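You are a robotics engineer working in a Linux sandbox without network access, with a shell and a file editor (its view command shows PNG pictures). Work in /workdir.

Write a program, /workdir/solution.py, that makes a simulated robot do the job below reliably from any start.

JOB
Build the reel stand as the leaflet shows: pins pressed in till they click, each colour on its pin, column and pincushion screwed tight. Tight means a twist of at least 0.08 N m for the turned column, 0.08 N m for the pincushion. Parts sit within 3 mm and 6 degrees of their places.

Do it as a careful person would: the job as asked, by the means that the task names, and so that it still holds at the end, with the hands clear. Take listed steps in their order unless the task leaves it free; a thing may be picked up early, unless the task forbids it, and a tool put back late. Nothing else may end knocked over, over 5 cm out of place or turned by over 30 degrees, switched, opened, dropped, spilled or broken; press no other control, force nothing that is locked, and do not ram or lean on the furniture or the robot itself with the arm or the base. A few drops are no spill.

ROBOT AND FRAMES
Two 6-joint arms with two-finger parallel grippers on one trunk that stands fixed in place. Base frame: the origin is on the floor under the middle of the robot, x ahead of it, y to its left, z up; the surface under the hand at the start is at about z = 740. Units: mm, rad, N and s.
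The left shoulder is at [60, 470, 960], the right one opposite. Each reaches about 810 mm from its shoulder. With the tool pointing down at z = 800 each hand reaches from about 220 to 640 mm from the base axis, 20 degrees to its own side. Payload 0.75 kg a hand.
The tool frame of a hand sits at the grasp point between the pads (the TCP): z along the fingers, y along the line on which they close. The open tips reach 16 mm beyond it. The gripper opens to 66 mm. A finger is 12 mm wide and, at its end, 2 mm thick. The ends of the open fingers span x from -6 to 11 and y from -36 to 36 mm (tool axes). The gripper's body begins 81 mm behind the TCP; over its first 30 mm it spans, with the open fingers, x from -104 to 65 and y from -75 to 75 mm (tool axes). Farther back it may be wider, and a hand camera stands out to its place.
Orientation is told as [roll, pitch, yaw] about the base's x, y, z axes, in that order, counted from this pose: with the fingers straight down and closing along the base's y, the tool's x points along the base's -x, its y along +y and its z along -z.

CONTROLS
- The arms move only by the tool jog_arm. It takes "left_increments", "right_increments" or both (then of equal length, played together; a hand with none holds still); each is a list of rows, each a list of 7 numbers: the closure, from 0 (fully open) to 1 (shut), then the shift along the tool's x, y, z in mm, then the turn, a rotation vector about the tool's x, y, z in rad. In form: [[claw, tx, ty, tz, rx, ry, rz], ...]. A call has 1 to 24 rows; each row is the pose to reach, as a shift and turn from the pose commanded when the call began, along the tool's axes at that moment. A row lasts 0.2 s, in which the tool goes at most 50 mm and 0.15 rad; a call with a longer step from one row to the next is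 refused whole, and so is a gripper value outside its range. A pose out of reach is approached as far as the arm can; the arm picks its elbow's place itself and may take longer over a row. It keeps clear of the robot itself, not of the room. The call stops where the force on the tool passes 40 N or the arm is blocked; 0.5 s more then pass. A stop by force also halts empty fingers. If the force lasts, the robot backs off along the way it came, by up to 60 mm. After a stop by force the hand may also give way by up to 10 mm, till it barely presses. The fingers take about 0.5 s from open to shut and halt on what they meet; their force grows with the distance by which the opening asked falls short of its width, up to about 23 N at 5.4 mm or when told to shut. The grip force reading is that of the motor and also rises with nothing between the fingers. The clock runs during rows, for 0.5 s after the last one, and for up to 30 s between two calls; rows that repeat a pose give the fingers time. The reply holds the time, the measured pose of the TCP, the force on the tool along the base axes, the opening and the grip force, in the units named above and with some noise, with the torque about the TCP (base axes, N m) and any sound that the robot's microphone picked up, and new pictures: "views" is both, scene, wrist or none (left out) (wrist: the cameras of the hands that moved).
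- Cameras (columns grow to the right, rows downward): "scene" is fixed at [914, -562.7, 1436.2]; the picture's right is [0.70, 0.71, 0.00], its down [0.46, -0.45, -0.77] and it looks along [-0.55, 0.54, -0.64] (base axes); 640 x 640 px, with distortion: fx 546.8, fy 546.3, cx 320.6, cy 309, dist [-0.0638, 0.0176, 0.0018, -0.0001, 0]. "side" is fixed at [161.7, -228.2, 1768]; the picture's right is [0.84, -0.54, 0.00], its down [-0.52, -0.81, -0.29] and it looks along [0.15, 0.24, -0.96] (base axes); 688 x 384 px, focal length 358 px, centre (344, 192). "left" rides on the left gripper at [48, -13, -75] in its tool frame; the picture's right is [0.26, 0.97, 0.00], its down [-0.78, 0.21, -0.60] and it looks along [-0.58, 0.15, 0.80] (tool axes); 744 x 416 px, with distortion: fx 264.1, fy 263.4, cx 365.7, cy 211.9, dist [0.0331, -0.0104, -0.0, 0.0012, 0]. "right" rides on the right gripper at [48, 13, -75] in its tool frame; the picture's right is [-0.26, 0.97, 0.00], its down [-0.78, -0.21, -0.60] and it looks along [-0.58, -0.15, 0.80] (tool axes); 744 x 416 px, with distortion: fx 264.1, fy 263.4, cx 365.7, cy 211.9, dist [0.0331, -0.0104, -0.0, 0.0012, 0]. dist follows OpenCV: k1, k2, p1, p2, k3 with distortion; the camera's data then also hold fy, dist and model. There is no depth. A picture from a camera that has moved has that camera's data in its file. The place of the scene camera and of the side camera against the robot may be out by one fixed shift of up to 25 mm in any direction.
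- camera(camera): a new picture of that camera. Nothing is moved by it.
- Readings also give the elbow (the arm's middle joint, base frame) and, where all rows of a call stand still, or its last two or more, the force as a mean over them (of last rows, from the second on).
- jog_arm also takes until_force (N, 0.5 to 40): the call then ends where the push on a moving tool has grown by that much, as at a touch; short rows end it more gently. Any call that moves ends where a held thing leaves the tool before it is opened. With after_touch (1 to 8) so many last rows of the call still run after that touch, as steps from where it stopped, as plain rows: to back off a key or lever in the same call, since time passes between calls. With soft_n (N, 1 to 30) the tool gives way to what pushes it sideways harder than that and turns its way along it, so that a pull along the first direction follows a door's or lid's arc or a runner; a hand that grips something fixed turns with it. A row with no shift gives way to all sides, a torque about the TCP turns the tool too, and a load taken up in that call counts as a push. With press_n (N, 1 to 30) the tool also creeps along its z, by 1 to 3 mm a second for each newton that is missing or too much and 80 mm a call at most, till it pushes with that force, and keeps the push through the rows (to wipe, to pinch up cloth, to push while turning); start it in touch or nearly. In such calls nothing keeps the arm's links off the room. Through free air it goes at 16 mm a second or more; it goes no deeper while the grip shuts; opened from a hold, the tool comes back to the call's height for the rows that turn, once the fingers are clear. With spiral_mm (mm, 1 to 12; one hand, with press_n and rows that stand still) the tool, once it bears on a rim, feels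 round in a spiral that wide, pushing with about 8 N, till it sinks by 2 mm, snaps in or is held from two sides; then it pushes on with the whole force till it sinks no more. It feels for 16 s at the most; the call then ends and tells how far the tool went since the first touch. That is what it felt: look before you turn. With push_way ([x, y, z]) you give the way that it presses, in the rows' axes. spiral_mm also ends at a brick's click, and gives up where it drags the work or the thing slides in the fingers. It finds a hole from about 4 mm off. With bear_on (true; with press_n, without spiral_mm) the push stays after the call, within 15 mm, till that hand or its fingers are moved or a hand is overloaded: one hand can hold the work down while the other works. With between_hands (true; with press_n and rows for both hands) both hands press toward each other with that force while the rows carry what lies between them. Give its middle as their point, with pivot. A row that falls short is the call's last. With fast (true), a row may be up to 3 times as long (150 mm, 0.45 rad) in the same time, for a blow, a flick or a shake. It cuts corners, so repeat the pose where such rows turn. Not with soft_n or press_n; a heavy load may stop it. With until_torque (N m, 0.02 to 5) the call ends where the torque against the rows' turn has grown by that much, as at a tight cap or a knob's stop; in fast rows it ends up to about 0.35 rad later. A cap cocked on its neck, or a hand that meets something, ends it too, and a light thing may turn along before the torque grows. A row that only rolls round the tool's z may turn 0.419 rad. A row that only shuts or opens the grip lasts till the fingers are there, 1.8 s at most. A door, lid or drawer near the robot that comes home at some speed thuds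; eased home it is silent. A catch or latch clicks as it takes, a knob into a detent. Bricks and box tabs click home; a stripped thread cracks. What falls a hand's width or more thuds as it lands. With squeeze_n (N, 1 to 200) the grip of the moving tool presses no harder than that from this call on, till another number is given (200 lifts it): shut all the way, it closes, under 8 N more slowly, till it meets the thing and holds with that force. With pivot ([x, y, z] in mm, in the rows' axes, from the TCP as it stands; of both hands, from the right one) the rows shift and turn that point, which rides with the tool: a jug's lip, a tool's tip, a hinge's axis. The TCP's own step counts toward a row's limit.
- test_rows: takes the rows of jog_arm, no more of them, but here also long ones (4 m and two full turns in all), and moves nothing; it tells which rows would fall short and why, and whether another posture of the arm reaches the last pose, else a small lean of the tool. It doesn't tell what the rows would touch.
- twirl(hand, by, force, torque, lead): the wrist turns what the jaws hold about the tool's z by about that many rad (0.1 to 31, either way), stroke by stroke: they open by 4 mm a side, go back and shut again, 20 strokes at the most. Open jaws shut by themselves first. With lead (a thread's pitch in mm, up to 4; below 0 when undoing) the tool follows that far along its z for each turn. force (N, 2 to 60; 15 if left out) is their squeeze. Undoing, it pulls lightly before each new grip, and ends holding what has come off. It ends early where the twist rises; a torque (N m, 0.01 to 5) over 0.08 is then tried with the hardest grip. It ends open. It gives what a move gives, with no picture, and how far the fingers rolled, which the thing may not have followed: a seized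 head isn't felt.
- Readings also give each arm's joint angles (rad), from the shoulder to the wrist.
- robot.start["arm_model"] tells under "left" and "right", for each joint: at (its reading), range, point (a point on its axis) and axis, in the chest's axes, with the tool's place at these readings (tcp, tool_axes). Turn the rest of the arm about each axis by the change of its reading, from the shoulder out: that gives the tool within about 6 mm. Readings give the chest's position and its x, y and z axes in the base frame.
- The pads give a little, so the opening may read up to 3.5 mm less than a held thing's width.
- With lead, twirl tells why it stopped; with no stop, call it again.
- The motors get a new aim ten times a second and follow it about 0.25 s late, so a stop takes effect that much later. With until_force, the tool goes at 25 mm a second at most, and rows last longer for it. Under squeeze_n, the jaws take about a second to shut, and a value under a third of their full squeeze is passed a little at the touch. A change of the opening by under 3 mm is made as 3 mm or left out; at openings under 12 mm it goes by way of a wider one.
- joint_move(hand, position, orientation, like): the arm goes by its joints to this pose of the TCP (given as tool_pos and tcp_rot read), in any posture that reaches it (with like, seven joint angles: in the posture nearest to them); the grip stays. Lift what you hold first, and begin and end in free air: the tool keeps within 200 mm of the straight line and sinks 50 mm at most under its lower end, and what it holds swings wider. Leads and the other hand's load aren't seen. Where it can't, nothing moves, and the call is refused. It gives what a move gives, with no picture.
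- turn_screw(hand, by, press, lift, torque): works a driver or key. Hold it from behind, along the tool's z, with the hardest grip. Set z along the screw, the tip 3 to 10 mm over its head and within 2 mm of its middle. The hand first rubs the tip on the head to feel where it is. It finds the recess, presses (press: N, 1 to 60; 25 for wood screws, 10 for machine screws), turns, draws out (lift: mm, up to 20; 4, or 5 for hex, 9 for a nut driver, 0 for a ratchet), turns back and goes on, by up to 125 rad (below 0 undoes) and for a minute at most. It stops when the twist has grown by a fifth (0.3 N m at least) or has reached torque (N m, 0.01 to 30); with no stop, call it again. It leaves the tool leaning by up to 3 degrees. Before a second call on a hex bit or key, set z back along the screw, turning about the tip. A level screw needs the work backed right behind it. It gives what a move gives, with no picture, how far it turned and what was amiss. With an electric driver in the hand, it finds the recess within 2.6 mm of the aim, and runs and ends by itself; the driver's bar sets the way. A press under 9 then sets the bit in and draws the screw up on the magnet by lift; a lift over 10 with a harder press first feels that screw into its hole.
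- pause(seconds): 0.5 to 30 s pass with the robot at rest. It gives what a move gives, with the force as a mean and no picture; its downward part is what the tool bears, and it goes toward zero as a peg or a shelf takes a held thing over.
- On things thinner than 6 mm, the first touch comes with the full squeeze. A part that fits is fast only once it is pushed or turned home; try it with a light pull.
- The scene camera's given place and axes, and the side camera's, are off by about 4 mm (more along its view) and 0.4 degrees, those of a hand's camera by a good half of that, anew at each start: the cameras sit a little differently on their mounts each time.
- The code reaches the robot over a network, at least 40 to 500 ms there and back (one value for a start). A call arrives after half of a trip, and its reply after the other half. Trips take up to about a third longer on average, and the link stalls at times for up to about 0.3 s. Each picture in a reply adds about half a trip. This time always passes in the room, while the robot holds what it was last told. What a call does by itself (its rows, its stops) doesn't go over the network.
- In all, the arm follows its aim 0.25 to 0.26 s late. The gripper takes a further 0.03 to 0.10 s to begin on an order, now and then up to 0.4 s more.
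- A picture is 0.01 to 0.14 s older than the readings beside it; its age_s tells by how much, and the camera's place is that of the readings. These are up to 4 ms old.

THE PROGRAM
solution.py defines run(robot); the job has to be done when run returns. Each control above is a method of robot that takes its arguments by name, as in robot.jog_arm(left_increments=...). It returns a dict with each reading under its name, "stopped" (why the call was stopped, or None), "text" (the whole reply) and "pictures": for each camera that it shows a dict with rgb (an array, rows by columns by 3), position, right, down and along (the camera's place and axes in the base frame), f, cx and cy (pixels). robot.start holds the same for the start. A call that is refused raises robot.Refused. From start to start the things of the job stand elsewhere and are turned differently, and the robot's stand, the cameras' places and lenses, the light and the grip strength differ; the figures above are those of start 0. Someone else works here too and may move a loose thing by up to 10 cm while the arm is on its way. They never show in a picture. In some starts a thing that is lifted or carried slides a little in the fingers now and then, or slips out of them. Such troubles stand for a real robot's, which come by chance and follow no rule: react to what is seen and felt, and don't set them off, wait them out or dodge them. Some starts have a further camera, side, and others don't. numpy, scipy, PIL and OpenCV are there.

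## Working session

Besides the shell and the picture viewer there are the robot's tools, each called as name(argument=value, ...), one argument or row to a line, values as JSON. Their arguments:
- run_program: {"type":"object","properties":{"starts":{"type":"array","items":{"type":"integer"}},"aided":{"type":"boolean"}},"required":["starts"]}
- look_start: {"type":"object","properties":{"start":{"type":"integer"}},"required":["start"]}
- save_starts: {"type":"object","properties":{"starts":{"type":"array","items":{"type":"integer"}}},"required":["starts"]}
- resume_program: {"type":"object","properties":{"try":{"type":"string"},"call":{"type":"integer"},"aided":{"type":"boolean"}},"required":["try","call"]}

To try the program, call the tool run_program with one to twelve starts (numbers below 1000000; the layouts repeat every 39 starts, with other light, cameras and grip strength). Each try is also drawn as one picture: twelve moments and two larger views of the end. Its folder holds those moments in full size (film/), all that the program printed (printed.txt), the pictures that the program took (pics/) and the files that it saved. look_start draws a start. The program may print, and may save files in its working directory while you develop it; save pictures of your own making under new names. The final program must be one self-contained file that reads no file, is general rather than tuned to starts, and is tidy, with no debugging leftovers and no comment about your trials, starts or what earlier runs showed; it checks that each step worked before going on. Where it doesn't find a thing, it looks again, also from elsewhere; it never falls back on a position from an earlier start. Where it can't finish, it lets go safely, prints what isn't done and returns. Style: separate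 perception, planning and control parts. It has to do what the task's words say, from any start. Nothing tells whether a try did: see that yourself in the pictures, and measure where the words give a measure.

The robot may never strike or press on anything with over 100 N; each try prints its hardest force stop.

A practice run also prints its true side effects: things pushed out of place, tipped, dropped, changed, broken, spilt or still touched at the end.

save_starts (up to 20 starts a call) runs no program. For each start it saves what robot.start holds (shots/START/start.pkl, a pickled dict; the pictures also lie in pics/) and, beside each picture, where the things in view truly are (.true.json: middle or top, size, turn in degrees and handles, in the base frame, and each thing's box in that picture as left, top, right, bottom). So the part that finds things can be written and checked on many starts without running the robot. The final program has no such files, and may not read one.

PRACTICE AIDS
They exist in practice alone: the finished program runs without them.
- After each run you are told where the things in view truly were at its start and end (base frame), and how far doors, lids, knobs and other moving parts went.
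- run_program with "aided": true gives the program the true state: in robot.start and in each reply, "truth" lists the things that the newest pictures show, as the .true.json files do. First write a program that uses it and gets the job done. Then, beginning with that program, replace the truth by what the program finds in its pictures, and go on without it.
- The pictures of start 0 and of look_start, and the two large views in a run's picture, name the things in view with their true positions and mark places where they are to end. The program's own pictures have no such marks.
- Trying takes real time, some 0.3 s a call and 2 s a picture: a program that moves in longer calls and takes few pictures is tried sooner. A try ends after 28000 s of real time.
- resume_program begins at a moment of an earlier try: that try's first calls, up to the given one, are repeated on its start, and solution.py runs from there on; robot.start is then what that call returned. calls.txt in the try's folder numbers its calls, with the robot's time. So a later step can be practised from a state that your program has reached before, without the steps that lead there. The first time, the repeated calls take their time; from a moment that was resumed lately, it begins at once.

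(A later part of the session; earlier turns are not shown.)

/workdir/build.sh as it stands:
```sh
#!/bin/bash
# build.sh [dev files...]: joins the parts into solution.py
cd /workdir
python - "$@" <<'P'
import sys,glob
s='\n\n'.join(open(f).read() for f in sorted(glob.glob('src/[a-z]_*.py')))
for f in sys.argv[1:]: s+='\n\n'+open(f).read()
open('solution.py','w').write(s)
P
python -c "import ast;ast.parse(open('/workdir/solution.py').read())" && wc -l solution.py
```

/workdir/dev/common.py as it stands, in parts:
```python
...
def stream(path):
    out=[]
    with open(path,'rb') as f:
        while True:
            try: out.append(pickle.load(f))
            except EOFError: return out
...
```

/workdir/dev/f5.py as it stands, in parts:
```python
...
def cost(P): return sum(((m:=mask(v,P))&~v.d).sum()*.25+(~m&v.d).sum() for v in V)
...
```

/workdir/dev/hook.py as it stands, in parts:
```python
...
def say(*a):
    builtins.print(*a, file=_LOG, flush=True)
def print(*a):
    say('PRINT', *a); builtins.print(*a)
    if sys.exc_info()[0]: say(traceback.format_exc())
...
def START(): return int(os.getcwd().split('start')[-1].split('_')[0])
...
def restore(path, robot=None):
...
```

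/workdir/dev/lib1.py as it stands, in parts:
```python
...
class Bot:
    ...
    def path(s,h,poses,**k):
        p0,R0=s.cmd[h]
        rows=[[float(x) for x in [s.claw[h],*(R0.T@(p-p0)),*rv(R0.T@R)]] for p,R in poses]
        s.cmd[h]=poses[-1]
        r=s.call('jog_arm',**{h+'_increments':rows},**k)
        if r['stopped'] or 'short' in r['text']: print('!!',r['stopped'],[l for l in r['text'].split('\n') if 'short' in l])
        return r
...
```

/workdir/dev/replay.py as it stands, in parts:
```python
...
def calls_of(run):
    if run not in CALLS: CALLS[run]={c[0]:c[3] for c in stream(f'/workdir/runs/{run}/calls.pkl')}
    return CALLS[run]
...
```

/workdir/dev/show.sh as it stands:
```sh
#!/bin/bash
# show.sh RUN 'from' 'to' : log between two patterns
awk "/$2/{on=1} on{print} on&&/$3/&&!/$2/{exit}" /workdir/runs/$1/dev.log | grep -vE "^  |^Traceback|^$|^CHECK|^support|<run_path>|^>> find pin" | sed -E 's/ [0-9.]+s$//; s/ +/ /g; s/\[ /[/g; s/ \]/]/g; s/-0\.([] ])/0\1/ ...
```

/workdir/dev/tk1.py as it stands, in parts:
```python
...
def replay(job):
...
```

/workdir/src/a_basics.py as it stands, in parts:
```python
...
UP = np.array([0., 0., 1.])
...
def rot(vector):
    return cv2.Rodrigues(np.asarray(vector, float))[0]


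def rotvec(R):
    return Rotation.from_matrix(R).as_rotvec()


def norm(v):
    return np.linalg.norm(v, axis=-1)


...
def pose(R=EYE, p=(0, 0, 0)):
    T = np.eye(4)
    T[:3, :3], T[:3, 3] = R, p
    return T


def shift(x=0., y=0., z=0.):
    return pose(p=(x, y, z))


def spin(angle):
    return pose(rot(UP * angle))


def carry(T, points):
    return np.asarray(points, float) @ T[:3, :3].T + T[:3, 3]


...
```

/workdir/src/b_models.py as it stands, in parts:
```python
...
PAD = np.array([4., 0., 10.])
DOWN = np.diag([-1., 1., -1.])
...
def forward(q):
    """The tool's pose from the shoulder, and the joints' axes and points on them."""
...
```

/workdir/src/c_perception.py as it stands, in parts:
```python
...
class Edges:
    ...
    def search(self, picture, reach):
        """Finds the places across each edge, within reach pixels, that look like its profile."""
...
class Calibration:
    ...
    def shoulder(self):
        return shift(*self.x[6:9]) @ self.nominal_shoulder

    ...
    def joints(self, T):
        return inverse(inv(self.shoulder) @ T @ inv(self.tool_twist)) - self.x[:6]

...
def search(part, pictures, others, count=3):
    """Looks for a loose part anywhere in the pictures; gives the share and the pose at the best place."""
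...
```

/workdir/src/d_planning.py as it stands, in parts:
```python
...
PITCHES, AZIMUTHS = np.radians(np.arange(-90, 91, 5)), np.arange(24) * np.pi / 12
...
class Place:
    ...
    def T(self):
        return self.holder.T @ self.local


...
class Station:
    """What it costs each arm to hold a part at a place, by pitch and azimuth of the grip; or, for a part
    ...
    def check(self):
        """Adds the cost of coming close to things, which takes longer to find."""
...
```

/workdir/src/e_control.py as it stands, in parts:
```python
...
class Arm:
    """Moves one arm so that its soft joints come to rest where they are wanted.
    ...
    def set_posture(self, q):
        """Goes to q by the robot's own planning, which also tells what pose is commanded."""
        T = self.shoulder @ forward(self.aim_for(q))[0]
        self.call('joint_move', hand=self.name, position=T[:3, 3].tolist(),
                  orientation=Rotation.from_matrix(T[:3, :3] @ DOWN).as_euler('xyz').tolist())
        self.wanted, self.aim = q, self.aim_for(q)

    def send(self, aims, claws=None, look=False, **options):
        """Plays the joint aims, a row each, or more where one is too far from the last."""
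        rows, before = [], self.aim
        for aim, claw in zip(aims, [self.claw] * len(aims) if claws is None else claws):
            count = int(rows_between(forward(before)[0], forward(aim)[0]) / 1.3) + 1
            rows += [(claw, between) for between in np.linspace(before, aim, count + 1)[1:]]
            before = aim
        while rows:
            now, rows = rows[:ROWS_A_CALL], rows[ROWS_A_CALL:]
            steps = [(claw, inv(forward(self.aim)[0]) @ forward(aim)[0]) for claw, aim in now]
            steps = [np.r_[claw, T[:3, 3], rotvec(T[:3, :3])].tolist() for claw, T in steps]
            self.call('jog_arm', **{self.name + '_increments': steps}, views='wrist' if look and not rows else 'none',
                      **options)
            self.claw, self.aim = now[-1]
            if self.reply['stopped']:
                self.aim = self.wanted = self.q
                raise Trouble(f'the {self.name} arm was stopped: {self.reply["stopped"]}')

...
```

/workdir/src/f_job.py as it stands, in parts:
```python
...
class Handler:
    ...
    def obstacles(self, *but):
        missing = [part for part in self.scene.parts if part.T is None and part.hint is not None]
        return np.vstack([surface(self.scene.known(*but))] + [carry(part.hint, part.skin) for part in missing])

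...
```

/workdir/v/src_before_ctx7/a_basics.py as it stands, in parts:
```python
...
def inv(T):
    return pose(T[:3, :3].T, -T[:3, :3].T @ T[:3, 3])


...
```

```bash
cd /workdir; grep CHECKPOINT runs/019_start82/dev.log | tail -9 | head -3
```

```text
CHECKPOINT 0364 call 364
CHECKPOINT 0364 call 364
CHECKPOINT 0370 call 370
```

```bash
cd /workdir && cat > /tmp/a.py <<'E'
exec(open('/workdir/dev/replay.py').read())
import re as _re
rows=[]
for run in sorted(glob.glob('/workdir/runs/01[5-9]_*')):
    if not os.path.exists(run+'/moves.pkl'): continue
    mv=stream(run+'/moves.pkl')
    for a,b in zip(mv,mv[1:]):
        if a['kind']=='approach' and b['kind'] in('sink','press_home') and a['name']==b['name']:
            q=a['path'][-1]; T,axes,pts=forward(q); tip=carry(T,(4,0,16)); 
            if b['kind']=='sink' and (b['load'] or '').startswith('pin'): tip=carry(T,PAD)-UP*25
            J=np.cross(axes,tip-pts).T
            rows.append(dict(run=run[-12:],ea=a['q']-q,eb=b['q']-b['path'][-1],dt=b['trim']-a['trim'],J=J,q=q,kind=b['kind'],dq=b['path'][-1]-q))
print(len(rows))
ea,eb,dt,dq=[np.array([r[k] for r in rows]) for k in('ea','eb','dt','dq')]; J=np.array([r['J'] for r in rows])
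np.set_printoptions(precision=2,suppress=True)
lat=lambda e: norm(np.einsum('nij,nj->ni',J,e)[:,:2])
print('lat after approach',np.percentile(lat(ea),[50,75,90,97]),'after lower',np.percentile(lat(eb),[50,75,90,97]))
# lateral regression
Y=np.einsum('nij,nj->ni',J,eb-ea)[:,:2].ravel()
X=np.concatenate([(J*dt[:,None,:])[:,:2].reshape(-1,6),(J*(np.sign(dq)*(abs(dq)>1e-3))[:,None,:]*1e-3)[:,:2].reshape(-1,6),(J*1e-3)[:,:2].reshape(-1,6)],1)
c=np.linalg.lstsq(X,Y,rcond=None)[0]; print(c.reshape(3,6),Y.std(),(Y-X@c).std())
print('without trim',np.percentile(lat(eb-dt*c[:6]),[50,75,90,97]))
res=np.einsum('nij,nj->ni',J,ea)[:,:2]+(Y-X@c).reshape(-1,2); print('all comp',np.percentile(norm(res),[50,75,90,97]))
E
python /tmp/a.py
```

```text
241
lat after approach [0.61 0.85 1.17 3.05] after lower [0.75 1.2  2.16 3.1 ]
[[ 0.06  1.62  1.26  1.    1.79  7.78]
 [ 0.    6.8   1.25 -0.79 -1.3   5.07]
 [-0.78 -8.51 -2.21  1.11  1.1   7.33]] 0.7721011523447805 0.6210098096092577
without trim [0.82 1.23 2.07 3.97]
all comp [0.82 1.26 1.94 3.08]
```

```bash
cd /workdir && for r in runs/01[5-9]_*; do echo $r $(grep -c "did not click" $r/dev.log) $(grep -E "^PRINT" $r/dev.log | cut -c7-80 | sort | uniq -c | tr '\n' ';' | sed 's/  */ /g' | cut -c1-300); done | grep -v " 0$"
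```

```text
runs/015_start0 0 1 pin for the blue reel: the pin 2 is not where it was; 1 pin for the blue reel: the pin 3 does not go in;
runs/015_start4 0 6 pin for the green reel: no grip brings the pin 1 to its place;
runs/015_start51 0 6 column: the column does not get tight;
runs/015_start64 0 4 column: the column does not get tight;
runs/016_start4 0 1 green reel: the green reel is not where it was;
runs/016_start8 0 1 green reel: the green reel is not where it was;
runs/017_start2 3 1 GIVEN UP pin for the red reel did not work out; 1 blue reel: the blue reel cannot be brought over its place; 1 pin for the blue reel: pin 1 did not click; 3 pin for the red reel: the pin 4 cannot be put there as it is held; 1 pin for the yellow reel: the pin 3 does not go in;
runs/017_start42 0 1 GIVEN UP upper tier did not work out; 3 upper tier: the upper tier lies otherwise than it seemed;
runs/017_start47 0 1 thimble: the thimble does not go in; 1 upper tier: the right arm was stopped: stopped in row 7 (right hand): the ;
runs/017_start51 0 1 GIVEN UP upper tier did not work out; 3 upper tier: the upper tier lies otherwise than it seemed;
runs/017_start56 0 1 GIVEN UP pincushion did not work out; 1 GIVEN UP thimble did not work out; 1 column: the column cannot be brought over its place; 1 column: the column does not go in; 2 pincushion: the right arm was stopped: stopped in row 14 (right hand): the; 1 pincushion: the right arm was stopped: stopped in
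runs/017_start59 0 1 GIVEN UP upper tier did not work out; 3 upper tier: the upper tier lies otherwise than it seemed;
runs/019_start103 0 1 UNDONE [];
runs/019_start120 0 1 UNDONE []; 2 thimble: the thimble has not gone down;
runs/019_start134 0 1 UNDONE []; 1 turn of the bare tier: the upper tier does not stay at its turn;
runs/019_start137 0 1 UNDONE []; 1 upper tier: the upper tier is not where it was;
runs/019_start143 0 1 UNDONE [];
runs/019_start168 0 1 UNDONE [];
runs/019_start46 0 1 UNDONE [];
runs/019_start77 0 1 UNDONE ['thimble', 'turn of the loaded tier', 'pincushion', 'check of the ; 8 thimble: the fingers missed the thimble;
runs/019_start80 0 1 UNDONE [];
runs/019_start82 12 1 UNDONE ['green reel', 'yellow reel', 'red reel', 'check of the large reels; 8 green reel: no grip brings the green reel to its place; 4 pin for the green reel: the pin did not click;
runs/019_start86 0 1 UNDONE [];
runs/019_start99 0 1 UNDONE ['yellow reel', 'red reel', 'check of the large reels']; 8 yellow reel: the fingers missed the yellow reel;
```

```bash
cd /workdir && cat > /tmp/a.py <<'E'
exec(open('/workdir/dev/replay.py').read())
os.chdir('/tmp'); exec(open('/workdir/dev/hook.py').read())
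for run,tag in (('019_start82','0364'),('019_start103',None)):
    if tag is None:
        L=open(f'/workdir/runs/{run}/dev.log').read().split('\n'); i=[k for k,l in enumerate(L) if '= green reel' in l][0]; tag=L[i-1].split()[1]
    b=restore(f'/workdir/runs/{run}/state/{tag}.pkl'); sc=b.scene
    part=sc.reels['green']; print(run,part.T[:3,3], b.arms[1].calibration.shoulder[:3,3], (b.arms[1].calibration.x[:6]*1e3).round(),b.arms[0].calibration.shoulder[:3,3], (b.arms[0].calibration.x[:6]*1e3).round())
    st=Station(part,b.goals[part],b.arms,b.obstacles(part)); c0=st.cost.copy(); st.check()
    for a in (0,1):
        for p in range(len(PITCHES)):
            if np.isfinite(c0[a,p]).any(): print(a,round(np.degrees(PITCHES[p])),' '.join(f'{np.degrees(AZIMUTHS[z]):.0f}:{c0[a,p,z]:.1f}/{st.cost[a,p,z]:.1f}' for z in np.flatnonzero(np.isfinite(c0[a,p]))))
E
python /tmp/a.py | cut -c1-220
```

```text
Traceback (most recent call last):
  File "/tmp/a.py", line 7, in <module>
    part=sc.reels['green']; print(run,part.T[:3,3], b.arms[1].calibration.shoulder[:3,3], (b.arms[1].calibration.x[:6]*1e3).round(),b.arms[0].calibration.shoulder[:3,3], (b.arms[0].calibration.x[:6]*1e3).round())
                                      ~~~~~~^^^^^^
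TypeError: 'NoneType' object is not subscriptable
```

```bash
cd /workdir && sed -i "s/part=sc.reels\['green'\]; print/part=sc.reels['green']; part.T=part.T if part.T is not None else part.hint; print/" /tmp/a.py && python /tmp/a.py | cut -c1-220
```

```text
019_start82 [-162.8   294.89   -0.01] [-483.85 -378.82  213.8 ] [  3.  -0.   2. -18.  -6.  22.] [-490.95  560.7   212.98] [  9.   2.  -7. -30. -26.  22.]
0 -50 150:5.0/inf
1 -65 180:5.5/inf 255:5.8/inf
1 -60 180:4.7/inf 255:4.8/inf
1 -55 180:4.0/inf 195:5.0/inf 240:5.5/inf 255:4.0/inf
1 -50 180:3.4/inf 195:4.1/inf 240:4.4/inf 255:3.4/inf
1 -45 180:2.9/inf 195:3.3/inf 240:3.5/inf 255:2.9/inf
1 -40 180:2.6/inf 195:2.6/inf 210:3.9/inf 240:2.7/inf 255:2.5/inf
1 -35 180:2.4/inf 195:2.1/inf 240:2.1/inf 255:2.3/inf
1 -30 195:2.1/inf 240:2.1/inf
1 30 15:0.9/inf 30:0.5/inf 45:0.5/inf 60:0.8/inf
1 35 0:1.2/inf 15:0.6/inf 30:0.6/inf 45:0.6/inf 60:0.5/inf 75:1.0/inf
1 40 0:0.9/inf 15:0.7/inf 30:1.4/inf 45:1.5/inf 60:0.8/inf 75:0.8/inf
1 45 0:0.9/inf 15:1.2/inf 60:1.4/inf 75:0.9/inf
1 50 0:1.1/inf 15:1.7/inf 60:2.0/inf 75:1.2/inf
1 55 0:1.4/inf 15:2.4/inf 60:2.9/inf 75:1.5/inf
1 60 0:1.9/inf 75:2.1/inf
1 65 0:2.5/inf 75:2.8/inf
019_start103 [ -3.01 344.92   0.  ] [-481.5  -382.54  213.46] [-21.   0.  -3.  58.  14.  12.] [-495.75  558.83  212.33] [ 10.   1.  -9. -29. -48. -63.]
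0 -60 120:6.0/inf
0 -55 120:5.4/6.3
0 -50 150:5.2/5.3
0 55 300:2.9/2.9
1 -65 180:5.7/inf 255:5.6/inf
1 -60 180:4.8/inf 255:4.7/inf
1 -55 180:4.0/inf 195:5.2/inf 255:4.0/inf 270:5.0/inf
1 -50 180:3.4/inf 195:4.2/inf 255:3.4/inf 270:4.7/inf
1 -45 180:2.9/inf 195:3.4/inf 240:3.7/inf 255:2.9/inf
1 -40 180:2.6/inf 195:2.6/inf 240:2.8/inf 255:2.5/inf
1 -35 180:2.5/inf 195:2.1/inf 240:2.1/inf 255:2.3/inf
1 -30 195:2.1/inf 240:2.1/inf 255:2.5/inf
1 -25 240:2.7/inf
1 30 15:0.9/inf 30:0.6/inf 45:0.6/inf 60:0.8/inf
1 35 0:1.3/inf 15:0.6/inf 30:0.6/inf 45:0.6/inf 60:0.5/inf 75:1.0/inf
1 40 0:0.9/inf 15:0.8/inf 30:1.4/inf 45:1.6/inf 60:0.9/inf 75:0.8/inf
1 45 0:0.9/inf 15:1.3/inf 60:1.5/inf 75:0.9/inf
1 50 0:1.2/inf 15:1.8/inf 75:1.1/inf
1 55 0:1.5/inf 15:2.6/inf 75:1.4/inf
1 60 0:2.0/inf 75:1.9/inf
1 65 0:2.7/inf 75:2.5/inf
```

```bash
cd /workdir && dev/show.sh 019_start99 '= yellow reel t715' '= yellow reel t788' | cut -c1-190
```

```text
========== yellow reel t715 cpu74
>> plan yellow reel cost 2.4 right pitch 0 to [-45.86 -45.83 24.53]
#263 t720 travel r err[1.7 -1.3 -1.3] F[-2 -7 1] open47.2
#263 see r q0.98 n67 tool[0.4 1.1 0.7] base[-1.1 -0.5]
settle yellow reel 0.58
#263 see r q0.70 n207 tool[0 0 0.1] base[-1.1 -0.5] | yellow reel q0.57 n139 d[0.1 0.1 -0.3] [0 -0.2 0] z-4.4 err[0.6 0.6 -2.] tilt 12/12 yaw -3/104
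#264 t723 approach r err[1.8 -2.5 24.] F[-1 -8 1] open47.2
#264 see r q0.68 n224 tool[-0.1 0 -0.3] base[-1.1 -0.5] | yellow reel q0.56 n161 d[-0.1 -0.3 0.3] [-0.3 0 -0.2] z-4.1 err[0.6 0.4 -1.7] tilt 12/12 yaw -3/104
#265 t725 approach r err[-3.8 1.6 32.4] F[-1 -5 2] open47.2
#265 see r q0.67 n215 tool[-0.1 0.2 0.3] base[-1.1 -0.5] | yellow reel q0.55 n149 d[0 0 -0.2] [0.2 0 0.2] z-4.3 err[0.6 0.3 -1.8] tilt 12/12 yaw -3/104
#266 t728 approach r err[-4. 4.3 33.7] F[-1 0 2] open47.2
#266 see r q0.69 n212 tool[0 -0.1 0.1] base[-1.1 -0.5] | yellow reel q0.57 n147 d[0 0.2 0] [0.2 0 0.1] z-4.4 err[0.7 0.5 -1.9] tilt 12/12 yaw -3/104
#267 t730 approach r err[-2.1 3.1 30.2] F[-1 -6 3] open47.2
#267 see r q0.68 n216 tool[0.2 0.1 0] base[-1.1 -0.5] | yellow reel q0.56 n152 d[0 -0.1 0.1] [-0.1 0 0] z-4.3 err[0.6 0.4 -1.8] tilt 12/12 yaw -3/104
PRINT yellow reel: the fingers missed the yellow reel
========== yellow reel t732 cpu76
#270 t736 retreat r err[-1.7 4.5 26.6] F[0 2 -1] open14.0
#272 t741 travel r err[0 0 -2.] F[1 5 -1] open65.9
#272 see r q0.87 n208 tool[-0.4 -0.8 0.3] base[-0.7 -0.9]
#273 t745 travel r err[-2.1 -0.9 -0.9] F[-2 -3 0] open65.9
#273 see r q0.98 n84 tool[-0.9 0.2 -0.3] base[-0.7 -0.9]
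search yellow reel 0.47
>> find yellow reel [-223.28 290.63 17.68] err[0.7 -0.4 -0.3] tilt 12/12 yaw -4/104
>> plan yellow reel cost 2.4 right pitch 5 to [-45.48 -46.15 24.53]
#274 t749 travel r err[1.8 -0.9 -1.6] F[0 -4 1] open47.9
#274 see r q0.98 n57 tool[0.4 0.2 0] base[-0.7 -0.9]
settle yellow reel 0.67
#274 see r q0.78 n202 tool[0 0 0] base[-0.7 -0.9] | yellow reel q0.70 n144 d[0 0.1 -0.2] [0 -0.1 0] z-4.0 err[0.6 0.6 -1.5] tilt 12/12 yaw -3/104
#275 t752 approach r err[1.5 -4.7 27.8] F[1 2 1] open47.9
#275 see r q0.70 n215 tool[0 0.2 0.1] base[-0.7 -0.9] | yellow reel q0.62 n162 d[0 -0.1 0.1] [0.1 -0.1 -0.1] z-3.9 err[0.5 0.5 -1.4] tilt 12/12 yaw -3/104
#276 t754 approach r err[-3.1 -2.7 33.8] F[1 -4 1] open47.9
#276 see r q0.73 n212 tool[0 -0.1 -0.1] base[-0.7 -0.9] | yellow reel q0.64 n157 d[0 0 0.2] [-0.1 0 0] z-3.8 err[0.6 0.6 -1.3] tilt 12/12 yaw -3/104
#277 t756 approach r err[-4.1 -0.5 34.9] F[0 -6 2] open47.9
#277 see r q0.72 n213 tool[0 0.1 0] base[-0.7 -0.9] | yellow reel q0.62 n157 d[0 -0.1 0] [0 0 0] z-3.8 err[0.6 0.4 -1.3] tilt 12/12 yaw -3/104
#278 t759 approach r err[-4.2 1.5 35.8] F[0 0 2] open47.9
#278 see r q0.73 n212 tool[0 0.1 0.1] base[-0.7 -0.9] | yellow reel q0.63 n155 d[0 0 0] [0.1 0 0.1] z-3.8 err[0.6 0.4 -1.3] tilt 12/12 yaw -3/104
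PRINT yellow reel: the fingers missed the yellow reel
========== yellow reel t761 cpu80
#281 t765 retreat r err[-2.1 2.4 26.8] F[1 2 -2] open14.0
#283 t770 travel r err[0.7 -0.3 -1.9] F[2 5 -2] open65.9
#283 see r q0.87 n213 tool[-0.2 -0.7 0.4] base[-0.5 -1.]
#284 t774 travel r err[-0.8 -0.5 -1.5] F[-3 -5 0] open65.9
#284 see r q0.98 n84 tool[-0.5 0 -0.4] base[-0.5 -1.]
search yellow reel 0.47
>> find yellow reel [-223.4 290.82 17.45] err[0.6 -0.2 -0.5] tilt 12/12 yaw -4/104
>> plan yellow reel cost 2.4 right pitch 5 to [-45.32 -46.25 24.53]
#285 t778 travel r err[1.2 -1.1 -0.9] F[0 -4 1] open47.9
#285 see r q0.99 n56 tool[0.2 0.1 0] base[-0.5 -1.]
settle yellow reel 0.67
#285 see r q0.78 n198 tool[0 0 0] base[-0.5 -1.] | yellow reel q0.70 n143 d[0.1 0.1 -0.1] [0 -0.1 0] z-3.9 err[0.6 0.6 -1.5] tilt 12/12 yaw -3/104
#286 t780 approach r err[1.5 -4.7 29.8] F[0 -3 0] open47.9
#286 see r q0.73 n216 tool[-0.1 0.4 0.2] base[-0.5 -1.] | yellow reel q0.65 n163 d[0 -0.2 0.3] [-0.1 0 0.1] z-3.7 err[0.6 0.4 -1.2] tilt 12/12 yaw -3/104
#287 t782 approach r err[-2.9 -5.3 32.7] F[0 -4 -1] open47.9
#287 see r q0.72 n215 tool[0.1 -0.1 0.1] base[-0.5 -1.] | yellow reel q0.63 n161 d[0 0.1 -0.1] [0.1 0 0] z-3.7 err[0.6 0.5 -1.2] tilt 12/12 yaw -3/104
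#288 t784 approach r err[-7.8 -2.7 41.2] F[1 -1 -1] open47.9
#288 see r q0.73 n207 tool[0 0 0.1] base[-0.5 -1.] | yellow reel q0.63 n148 d[-0.1 0.1 0] [0.2 0.1 0.1] z-3.8 err[0.5 0.4 -1.3] tilt 12/12 yaw -3/104
#289 t787 approach r err[-12.4 0.6 50] F[0 -1 3] open47.9
#289 see r q0.78 n221 tool[-0.1 0 -0.2] base[-0.5 -1.] | yellow reel q0.66 n139 d[0 0 0.1] [0.1 0 0] z-3.6 err[0.6 0.4 -1.1] tilt 12/12 yaw -3/104
PRINT yellow reel: the fingers missed the yellow reel
========== yellow reel t788 cpu83
```

```bash
cd /workdir && cat > /tmp/a.py <<'E'
exec(open('/workdir/dev/replay.py').read())
c=calls_of('019_start99')
for n in (263,264,265,289): print(n,c[n]['text'][:900].replace('\n',' | '),'\n')
print(c[289].keys())
E
python /tmp/a.py; ls runs/019_start99/film
```

```text
263 time: 720.5 | left_tool_pos: [317.5, 432.2, 1001.0] | left_tcp_rot: [0.0, -0.005, 0.009] | left_contact_force: [-0.2, -1.4, -0.7] | left_ft_torque: [0.03, 0.01, 0.0] | left_opening: 19.4 | left_grasp_force: 0.0 | left_joint angles: [0.147, -0.307, 0.0, 2.089, -0.002, 1.354, 0.154] | left_elbow: [27.1, 475.0, 1264.1] | right_tool_pos: [218.7, 92.5, 826.2] | right_tcp_rot: [-0.064, -0.011, 2.527] | right_contact_force: [-1.7, -6.7, 1.2] | right_ft_torque: [-0.05, 0.06, 0.06] | right_opening: 47.2 | right_grasp_force: 0.0 | right_joint angles: [1.3, 0.946, 0.0, 0.831, -0.014, 1.3, -1.223] | right_elbow: [133.9, -202.1, 1087.0] | right joints allow a turn about the tool's z of: [4.189, -1.745] | chest position: [-0.1, -0.1, 959.9] | chest axes: [[1.0, 0.0, 0.0], [0.0, 1.0, 0.0], [0.0, 0.0, 1.0]] 

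264 time: 723.0 | left_tool_pos: [317.5, 432.2, 1001.0] | left_tcp_rot: [0.0, -0.005, 0.009] | left_contact_force: [-0.2, -0.5, -0.1] | left_ft_torque: [0.01, -0.03, 0.01] | left_opening: 19.4 | left_grasp_force: 0.0 | left_joint angles: [0.147, -0.307, 0.0, 2.089, -0.002, 1.354, 0.154] | left_elbow: [27.1, 475.0, 1264.1] | right_tool_pos: [220.1, 94.7, 803.8] | right_tcp_rot: [-0.054, 0.016, 2.524] | right_contact_force: [-1.0, -8.3, 1.3] | right_ft_torque: [0.05, 0.01, 0.03] | right_opening: 47.2 | right_grasp_force: 0.0 | right_joint angles: [1.306, 1.005, 0.0, 0.791, -0.037, 1.3, -1.21] | right_elbow: [134.9, -195.1, 1069.9] | right hand out of reach, approached as far as the arm can: row 5 (row 5: the arm would meet the robot's body; short by 11.0 mm and 0.017 rad) | right joints allow a turn about the tool's z of: [0.0, -1.222] | chest position: [-0.1, -0.1, 959.9] | chest axes: [[1.0, 0.0, 0.0], [0.0, 1.0, 0.0], [0.0, 0.0,  

265 time: 725.2 | left_tool_pos: [317.5, 432.2, 1001.0] | left_tcp_rot: [0.0, -0.005, 0.009] | left_contact_force: [0.2, -0.1, 1.0] | left_ft_torque: [-0.04, -0.01, 0.01] | left_opening: 19.4 | left_grasp_force: 0.0 | left_joint angles: [0.147, -0.307, 0.0, 2.089, -0.002, 1.354, 0.154] | left_elbow: [27.1, 475.0, 1264.1] | right_tool_pos: [214.7, 98.8, 812.7] | right_tcp_rot: [-0.066, 0.023, 2.518] | right_contact_force: [-0.8, -5.4, 2.1] | right_ft_torque: [-0.1, 0.05, 0.0] | right_opening: 47.2 | right_grasp_force: 0.0 | right_joint angles: [1.321, 1.002, 0.0, 0.768, -0.047, 1.319, -1.189] | right_elbow: [130.0, -194.0, 1071.2] | right hand out of reach, approached as far as the arm can: row 6 (row 6: the arm would meet the robot's body; short by 6.0 mm and 0.0 rad) | right joints allow a turn about the tool's z of: [0.0, -1.222] | chest position: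 [-0.1, -0.1, 959.9] | chest axes: [[1.0, 0.0, 0.0], [0.0, 1.0, 0.0], [0.0, 0.0, 1. 

289 time: 786.7 | left_tool_pos: [317.5, 432.2, 1001.0] | left_tcp_rot: [0.0, -0.005, 0.009] | left_contact_force: [-0.6, -1.0, 0.2] | left_ft_torque: [0.01, 0.01, 0.01] | left_opening: 19.4 | left_grasp_force: 0.1 | left_joint angles: [0.147, -0.307, 0.0, 2.089, -0.002, 1.354, 0.154] | left_elbow: [27.1, 475.0, 1264.1] | right_tool_pos: [206.8, 97.6, 830.2] | right_tcp_rot: [-0.098, -0.103, 2.365] | right_contact_force: [-0.1, -1.1, 3.0] | right_ft_torque: [-0.1, 0.02, -0.06] | right_opening: 47.9 | right_grasp_force: 0.1 | right_joint angles: [1.304, 0.883, 0.0, 0.948, 0.044, 1.178, -1.072] | right_elbow: [130.9, -210.0, 1105.1] | right joints allow a turn about the tool's z of: [0.175, -1.92] | chest position: [-0.1, -0.1, 959.9] | chest axes: [[1.0, 0.0, 0.0], [0.0, 1.0, 0.0], [0.0, 0.0, 1.0]] 

dict_keys(['stopped', 'text', 'time', 'left_tool_pos', 'left_tcp_rot', 'left_contact_force', 'left_ft_torque', 'left_opening', 'left_grasp_force', 'left_joint angles', 'left_elbow', 'right_tool_pos', 'right_tcp_rot', 'right_contact_force', 'right_ft_torque', 'right_opening', 'right_grasp_force', 'right_joint angles', 'right_elbow', "right joints allow a turn about the tool's z of", 'chest position', 'chest axes', 'truth'])
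00_0s.png
01_32s.png
02_83s.png
03_122s.png
04_175s.png
05_219s.png
06_309s.png
07_386s.png
08_538s.png
09_741s.png
10_822s.png
11_942s.png
```

```bash
cd /workdir && cat > /tmp/a.py <<'E'
exec(open('/workdir/dev/replay.py').read())
for run in sorted(glob.glob('/workdir/runs/01[3-9]_*')):
    if not os.path.exists(run+'/calls.pkl'): continue
    hits=[]
    for n,name,k,r in stream(run+'/calls.pkl'):
        m=re.search(r'(\w+) hand out of reach.*',r.get('text',''))
        if m: hits.append((n,m.group(0)[58:170],r[m.group(1)+'_tool_pos'],r[m.group(1)+'_joint angles']))
    if hits: print(run[-12:],len(hits),[h[0] for h in hits][:12]); [print('    ',h) for h in hits[:2]]
E
python /tmp/a.py; dev/show.sh 019_start77 '= thimble t550' '= thimble t608' | cut -c1-190
```

```text
/019_start77 23 [201, 204, 212, 213, 214, 223, 225, 226, 234, 235, 236, 245]
     (201, "row 3 (row 3: the arm would meet the robot's body; short by 7.0 mm and 0.017 rad)", [246.9, -96.8, 793.5], [1.407, 1.031, 0.0, 0.852, -0.511, 1.213, -1.545])
     (204, "row 7 (row 7: the arm would meet the robot's body; short by 3.0 mm and 0.0 rad)", [253.9, -98.5, 789.5], [1.386, 1.042, 0.0, 0.836, -0.48, 1.196, -1.58])
/019_start99 19 [264, 265, 275, 276, 277, 286, 287, 288, 297, 298, 308, 309]
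     (264, " row 5 (row 5: the arm would meet the robot's body; short by 11.0 mm and 0.017 rad)", [220.1, 94.7, 803.8], [1.306, 1.005, 0.0, 0.791, -0.037, 1.3, -1.21])
     (265, " row 6 (row 6: the arm would meet the robot's body; short by 6.0 mm and 0.0 rad)", [214.7, 98.8, 812.7], [1.321, 1.002, 0.0, 0.768, -0.047, 1.319, -1.189])
========== thimble t550 cpu60
>> plan thimble cost 5.7 left pitch -26 to [26.59 24.26 98.]
#198 t557 travel r err[-0.4 -0.1 0.8] F[3 1 1] open36.5
#200 t565 travel l err[0.6 1.8 -1.6] F[-1 7 1] open28.9
#200 see l q0.66 n184 tool[1.6 -0.2 0.8] base[-0.9 -0.5] | tier-2.8 -3/-93
settle thimble 0.62
#200 see l q0.61 n240 tool[0.1 0 0.1] base[-0.9 -0.5] | thimble q0.45 n56 d[-0.1 0.1 -0.2] [0 1. 0.1] z2.6 err[-0.1 -2. 1.] tilt 88/90 yaw 178/88 | tier-2.8 -3/-93
#201 t568 approach l err[-16.2 0.7 34.5] F[1 1 2] open28.9
#201 see l q0.60 n247 tool[0.5 0.1 -0.8] base[-0.9 -0.5] | thimble q0.45 n59 d[-0.1 0.2 0] [0 1. 0.1] z2.6 err[-0.2 -1.8 1.2] tilt 87/90 yaw 179/88 | tier-2.8 -3/-93
#202 t570 approach l err[-12.4 -0.1 29.8] F[-1 4 2] open28.9
#202 see l q0.69 n251 tool[0 0 0.3] base[-0.9 -0.5] | thimble q0.43 n61 d[0.1 0 0] [0 0 0.1] z2.6 err[-0.1 -1.8 1.2] tilt 87/90 yaw 179/88 | tier-2.8 -3/-93
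#203 t572 approach l err[-9.8 -0.3 29.5] F[-2 5 3] open28.9
#203 see l q0.76 n251 tool[-0.1 0 0] base[-0.9 -0.5] | thimble q0.43 n60 d[0 0 0] [0 0 0] z2.6 err[-0.1 -1.8 1.2] tilt 87/90 yaw 179/88 | tier-2.8 -3/-93
#204 t575 approach l err[-8.9 -1.3 29.9] F[-1 2 2] open28.9
#204 see l q0.79 n253 tool[0 0.1 0.3] base[-0.9 -0.5] | thimble q0.43 n61 d[0.1 0 0] [0 -0.3 0.3] z2.6 err[0 -1.8 1.1] tilt 87/90 yaw 179/88 | tier-2.8 -3/-93
PRINT thimble: the fingers missed the thimble
========== thimble t576 cpu63
#207 t581 retreat l err[-7.9 -4.3 23.1] F[2 -3 -1] open14.1
#209 t587 travel l err[-0.7 -0.4 -0.4] F[2 -6 -1] open65.7
#209 see l q0.87 n222 tool[0.2 -0.1 0.1] base[-0.7 -1.2] | tier-2.8 -3/-93
#210 t591 travel l err[-1.4 1.1 -1.8] F[-2 3 1] open65.7
#210 see l q0.75 n259 tool[-0.7 0 -0.6] base[-0.5 -0.9] | tier-2.8 -3/-93
search thimble 0.63
>> find thimble [-221.05 -57.41 2.97] err[1. 0.6 1.] tilt 91/90 yaw 14/88
>> plan thimble cost 5.5 left pitch -26 to [26.76 23.85 97.98]
#211 t597 travel l err[-2.4 1.4 -3.1] F[-1 8 1] open28.5
#211 see l q0.59 n175 tool[0.2 -0.1 0.3] base[-0.5 -0.9] | tier-2.8 -3/-93
settle thimble 0.59
#211 see l q0.57 n231 tool[0 0 0.2] base[-0.5 -0.9] | thimble q0.52 n56 d[0.1 -0.1 -0.1] [0 0.1 -5.5] z2.8 err[0.4 1.7 0.9] tilt 89/90 yaw -179/88 | tier-2.8 -3/-93
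#212 t599 approach l err[-16.6 0.3 33.3] F[-1 7 2] open28.5
#212 see l q0.61 n237 tool[-0.1 -0.2 0.2] base[-0.5 -0.9] | thimble q0.48 n56 d[0.1 0.2 0] [0.2 -0.5 0] z2.8 err[0.4 1.9 0.9] tilt 90/90 yaw 141/88 | tier-2.8 -3/-93
#213 t601 approach l err[-13.6 -2. 34.8] F[-2 9 4] open28.5
#213 see l q0.71 n246 tool[0.3 0.1 0.2] base[-0.5 -0.9] | thimble q0.57 n56 d[0 -0.1 0.1] [0.2 -0.7 0.1] z2.9 err[0.5 1.8 0.8] tilt 90/90 yaw 40/88 | tier-2.8 -3/-93
#214 t604 approach l err[-10.3 -2.7 36.9] F[-1 2 3] open28.5
#214 see l q0.78 n249 tool[-0.1 0.1 -0.1] base[-0.5 -0.9] | thimble q0.57 n54 d[0 -0.1 0] [0 0.1 0] z2.9 err[0.4 1.7 0.9] tilt 90/90 yaw 42/88 | tier-2.8 -3/-93
#215 t606 approach l err[-6.3 -3. 37.8] F[0 2 2] open28.5
#215 see l q0.85 n253 tool[0.1 0 0.3] base[-0.5 -0.9] | thimble q0.57 n58 d[0.1 0 -0.2] [0.1 -0.3 0.1] z2.7 err[0.6 1.7 0.6] tilt 91/90 yaw 32/88 | tier-2.8 -3/-93
PRINT thimble: the fingers missed the thimble
========== thimble t608 cpu67
```

View /workdir/runs/019_start99/film/09_741s.png

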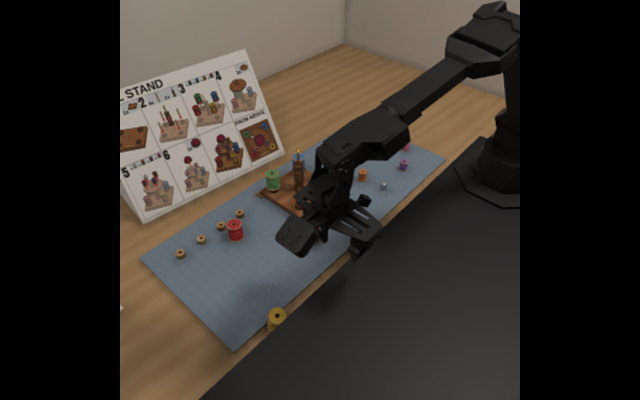

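```bash
cd /workdir && cat > dev/x7.py <<'E'
def experiment(robot):
    name = 'right' if START() % 2 == 0 else 'left'; side = 1 if name == 'right' else -1
    y = (-330, -100, 100)[START() // 2 % 3] * side
    arm = Arm(robot, name, pose(), lambda *a: None); out = []
    other = Arm(robot, 'left' if side == 1 else 'right', pose(), lambda *a: None); other.set_posture(other.parked)
    for az in np.arange(12) * np.pi / 6:
        T0 = shift(330, y, 930) @ spin(az) @ pose(DOWN)
        q = arm.calibration.joints(T0)
        if not np.isfinite(q).all() or abs(q[5]) > 3: continue
        try: arm.set_posture(q)
        except Trouble as t: say(t); continue
        C = arm.shoulder @ forward(arm.aim)[0]
        for pitch in (-.5, 0, .5):
            for x in (190, 220, 250, 280):
                Ts = [shift(x, y, z) @ spin(az) @ pose(rot((0, -pitch, 0)) @ DOWN) for z in 930 - 8 * np.arange(24)]
                if not np.isfinite(arm.calibration.joints(np.array(Ts))).all(): continue
                rows = [np.r_[0, (inv(C) @ T)[:3, 3], rotvec((inv(C) @ T)[:3, :3])].tolist() for T in Ts]
                try: r = robot.r.test_rows(**{name + '_increments': rows})
                except robot.Refused as e: say('refused', e); continue
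                out.append((name, az, pitch, x, y, Ts, r['text'])); say(name, round(np.degrees(az)), pitch, x, y, r['text'][:400].replace('\n', ' | '))
        pickle.dump(out, open('map.pkl', 'wb'))
E
./build.sh dev/hook.py dev/x7.py
```

```text
2374 solution.py
```

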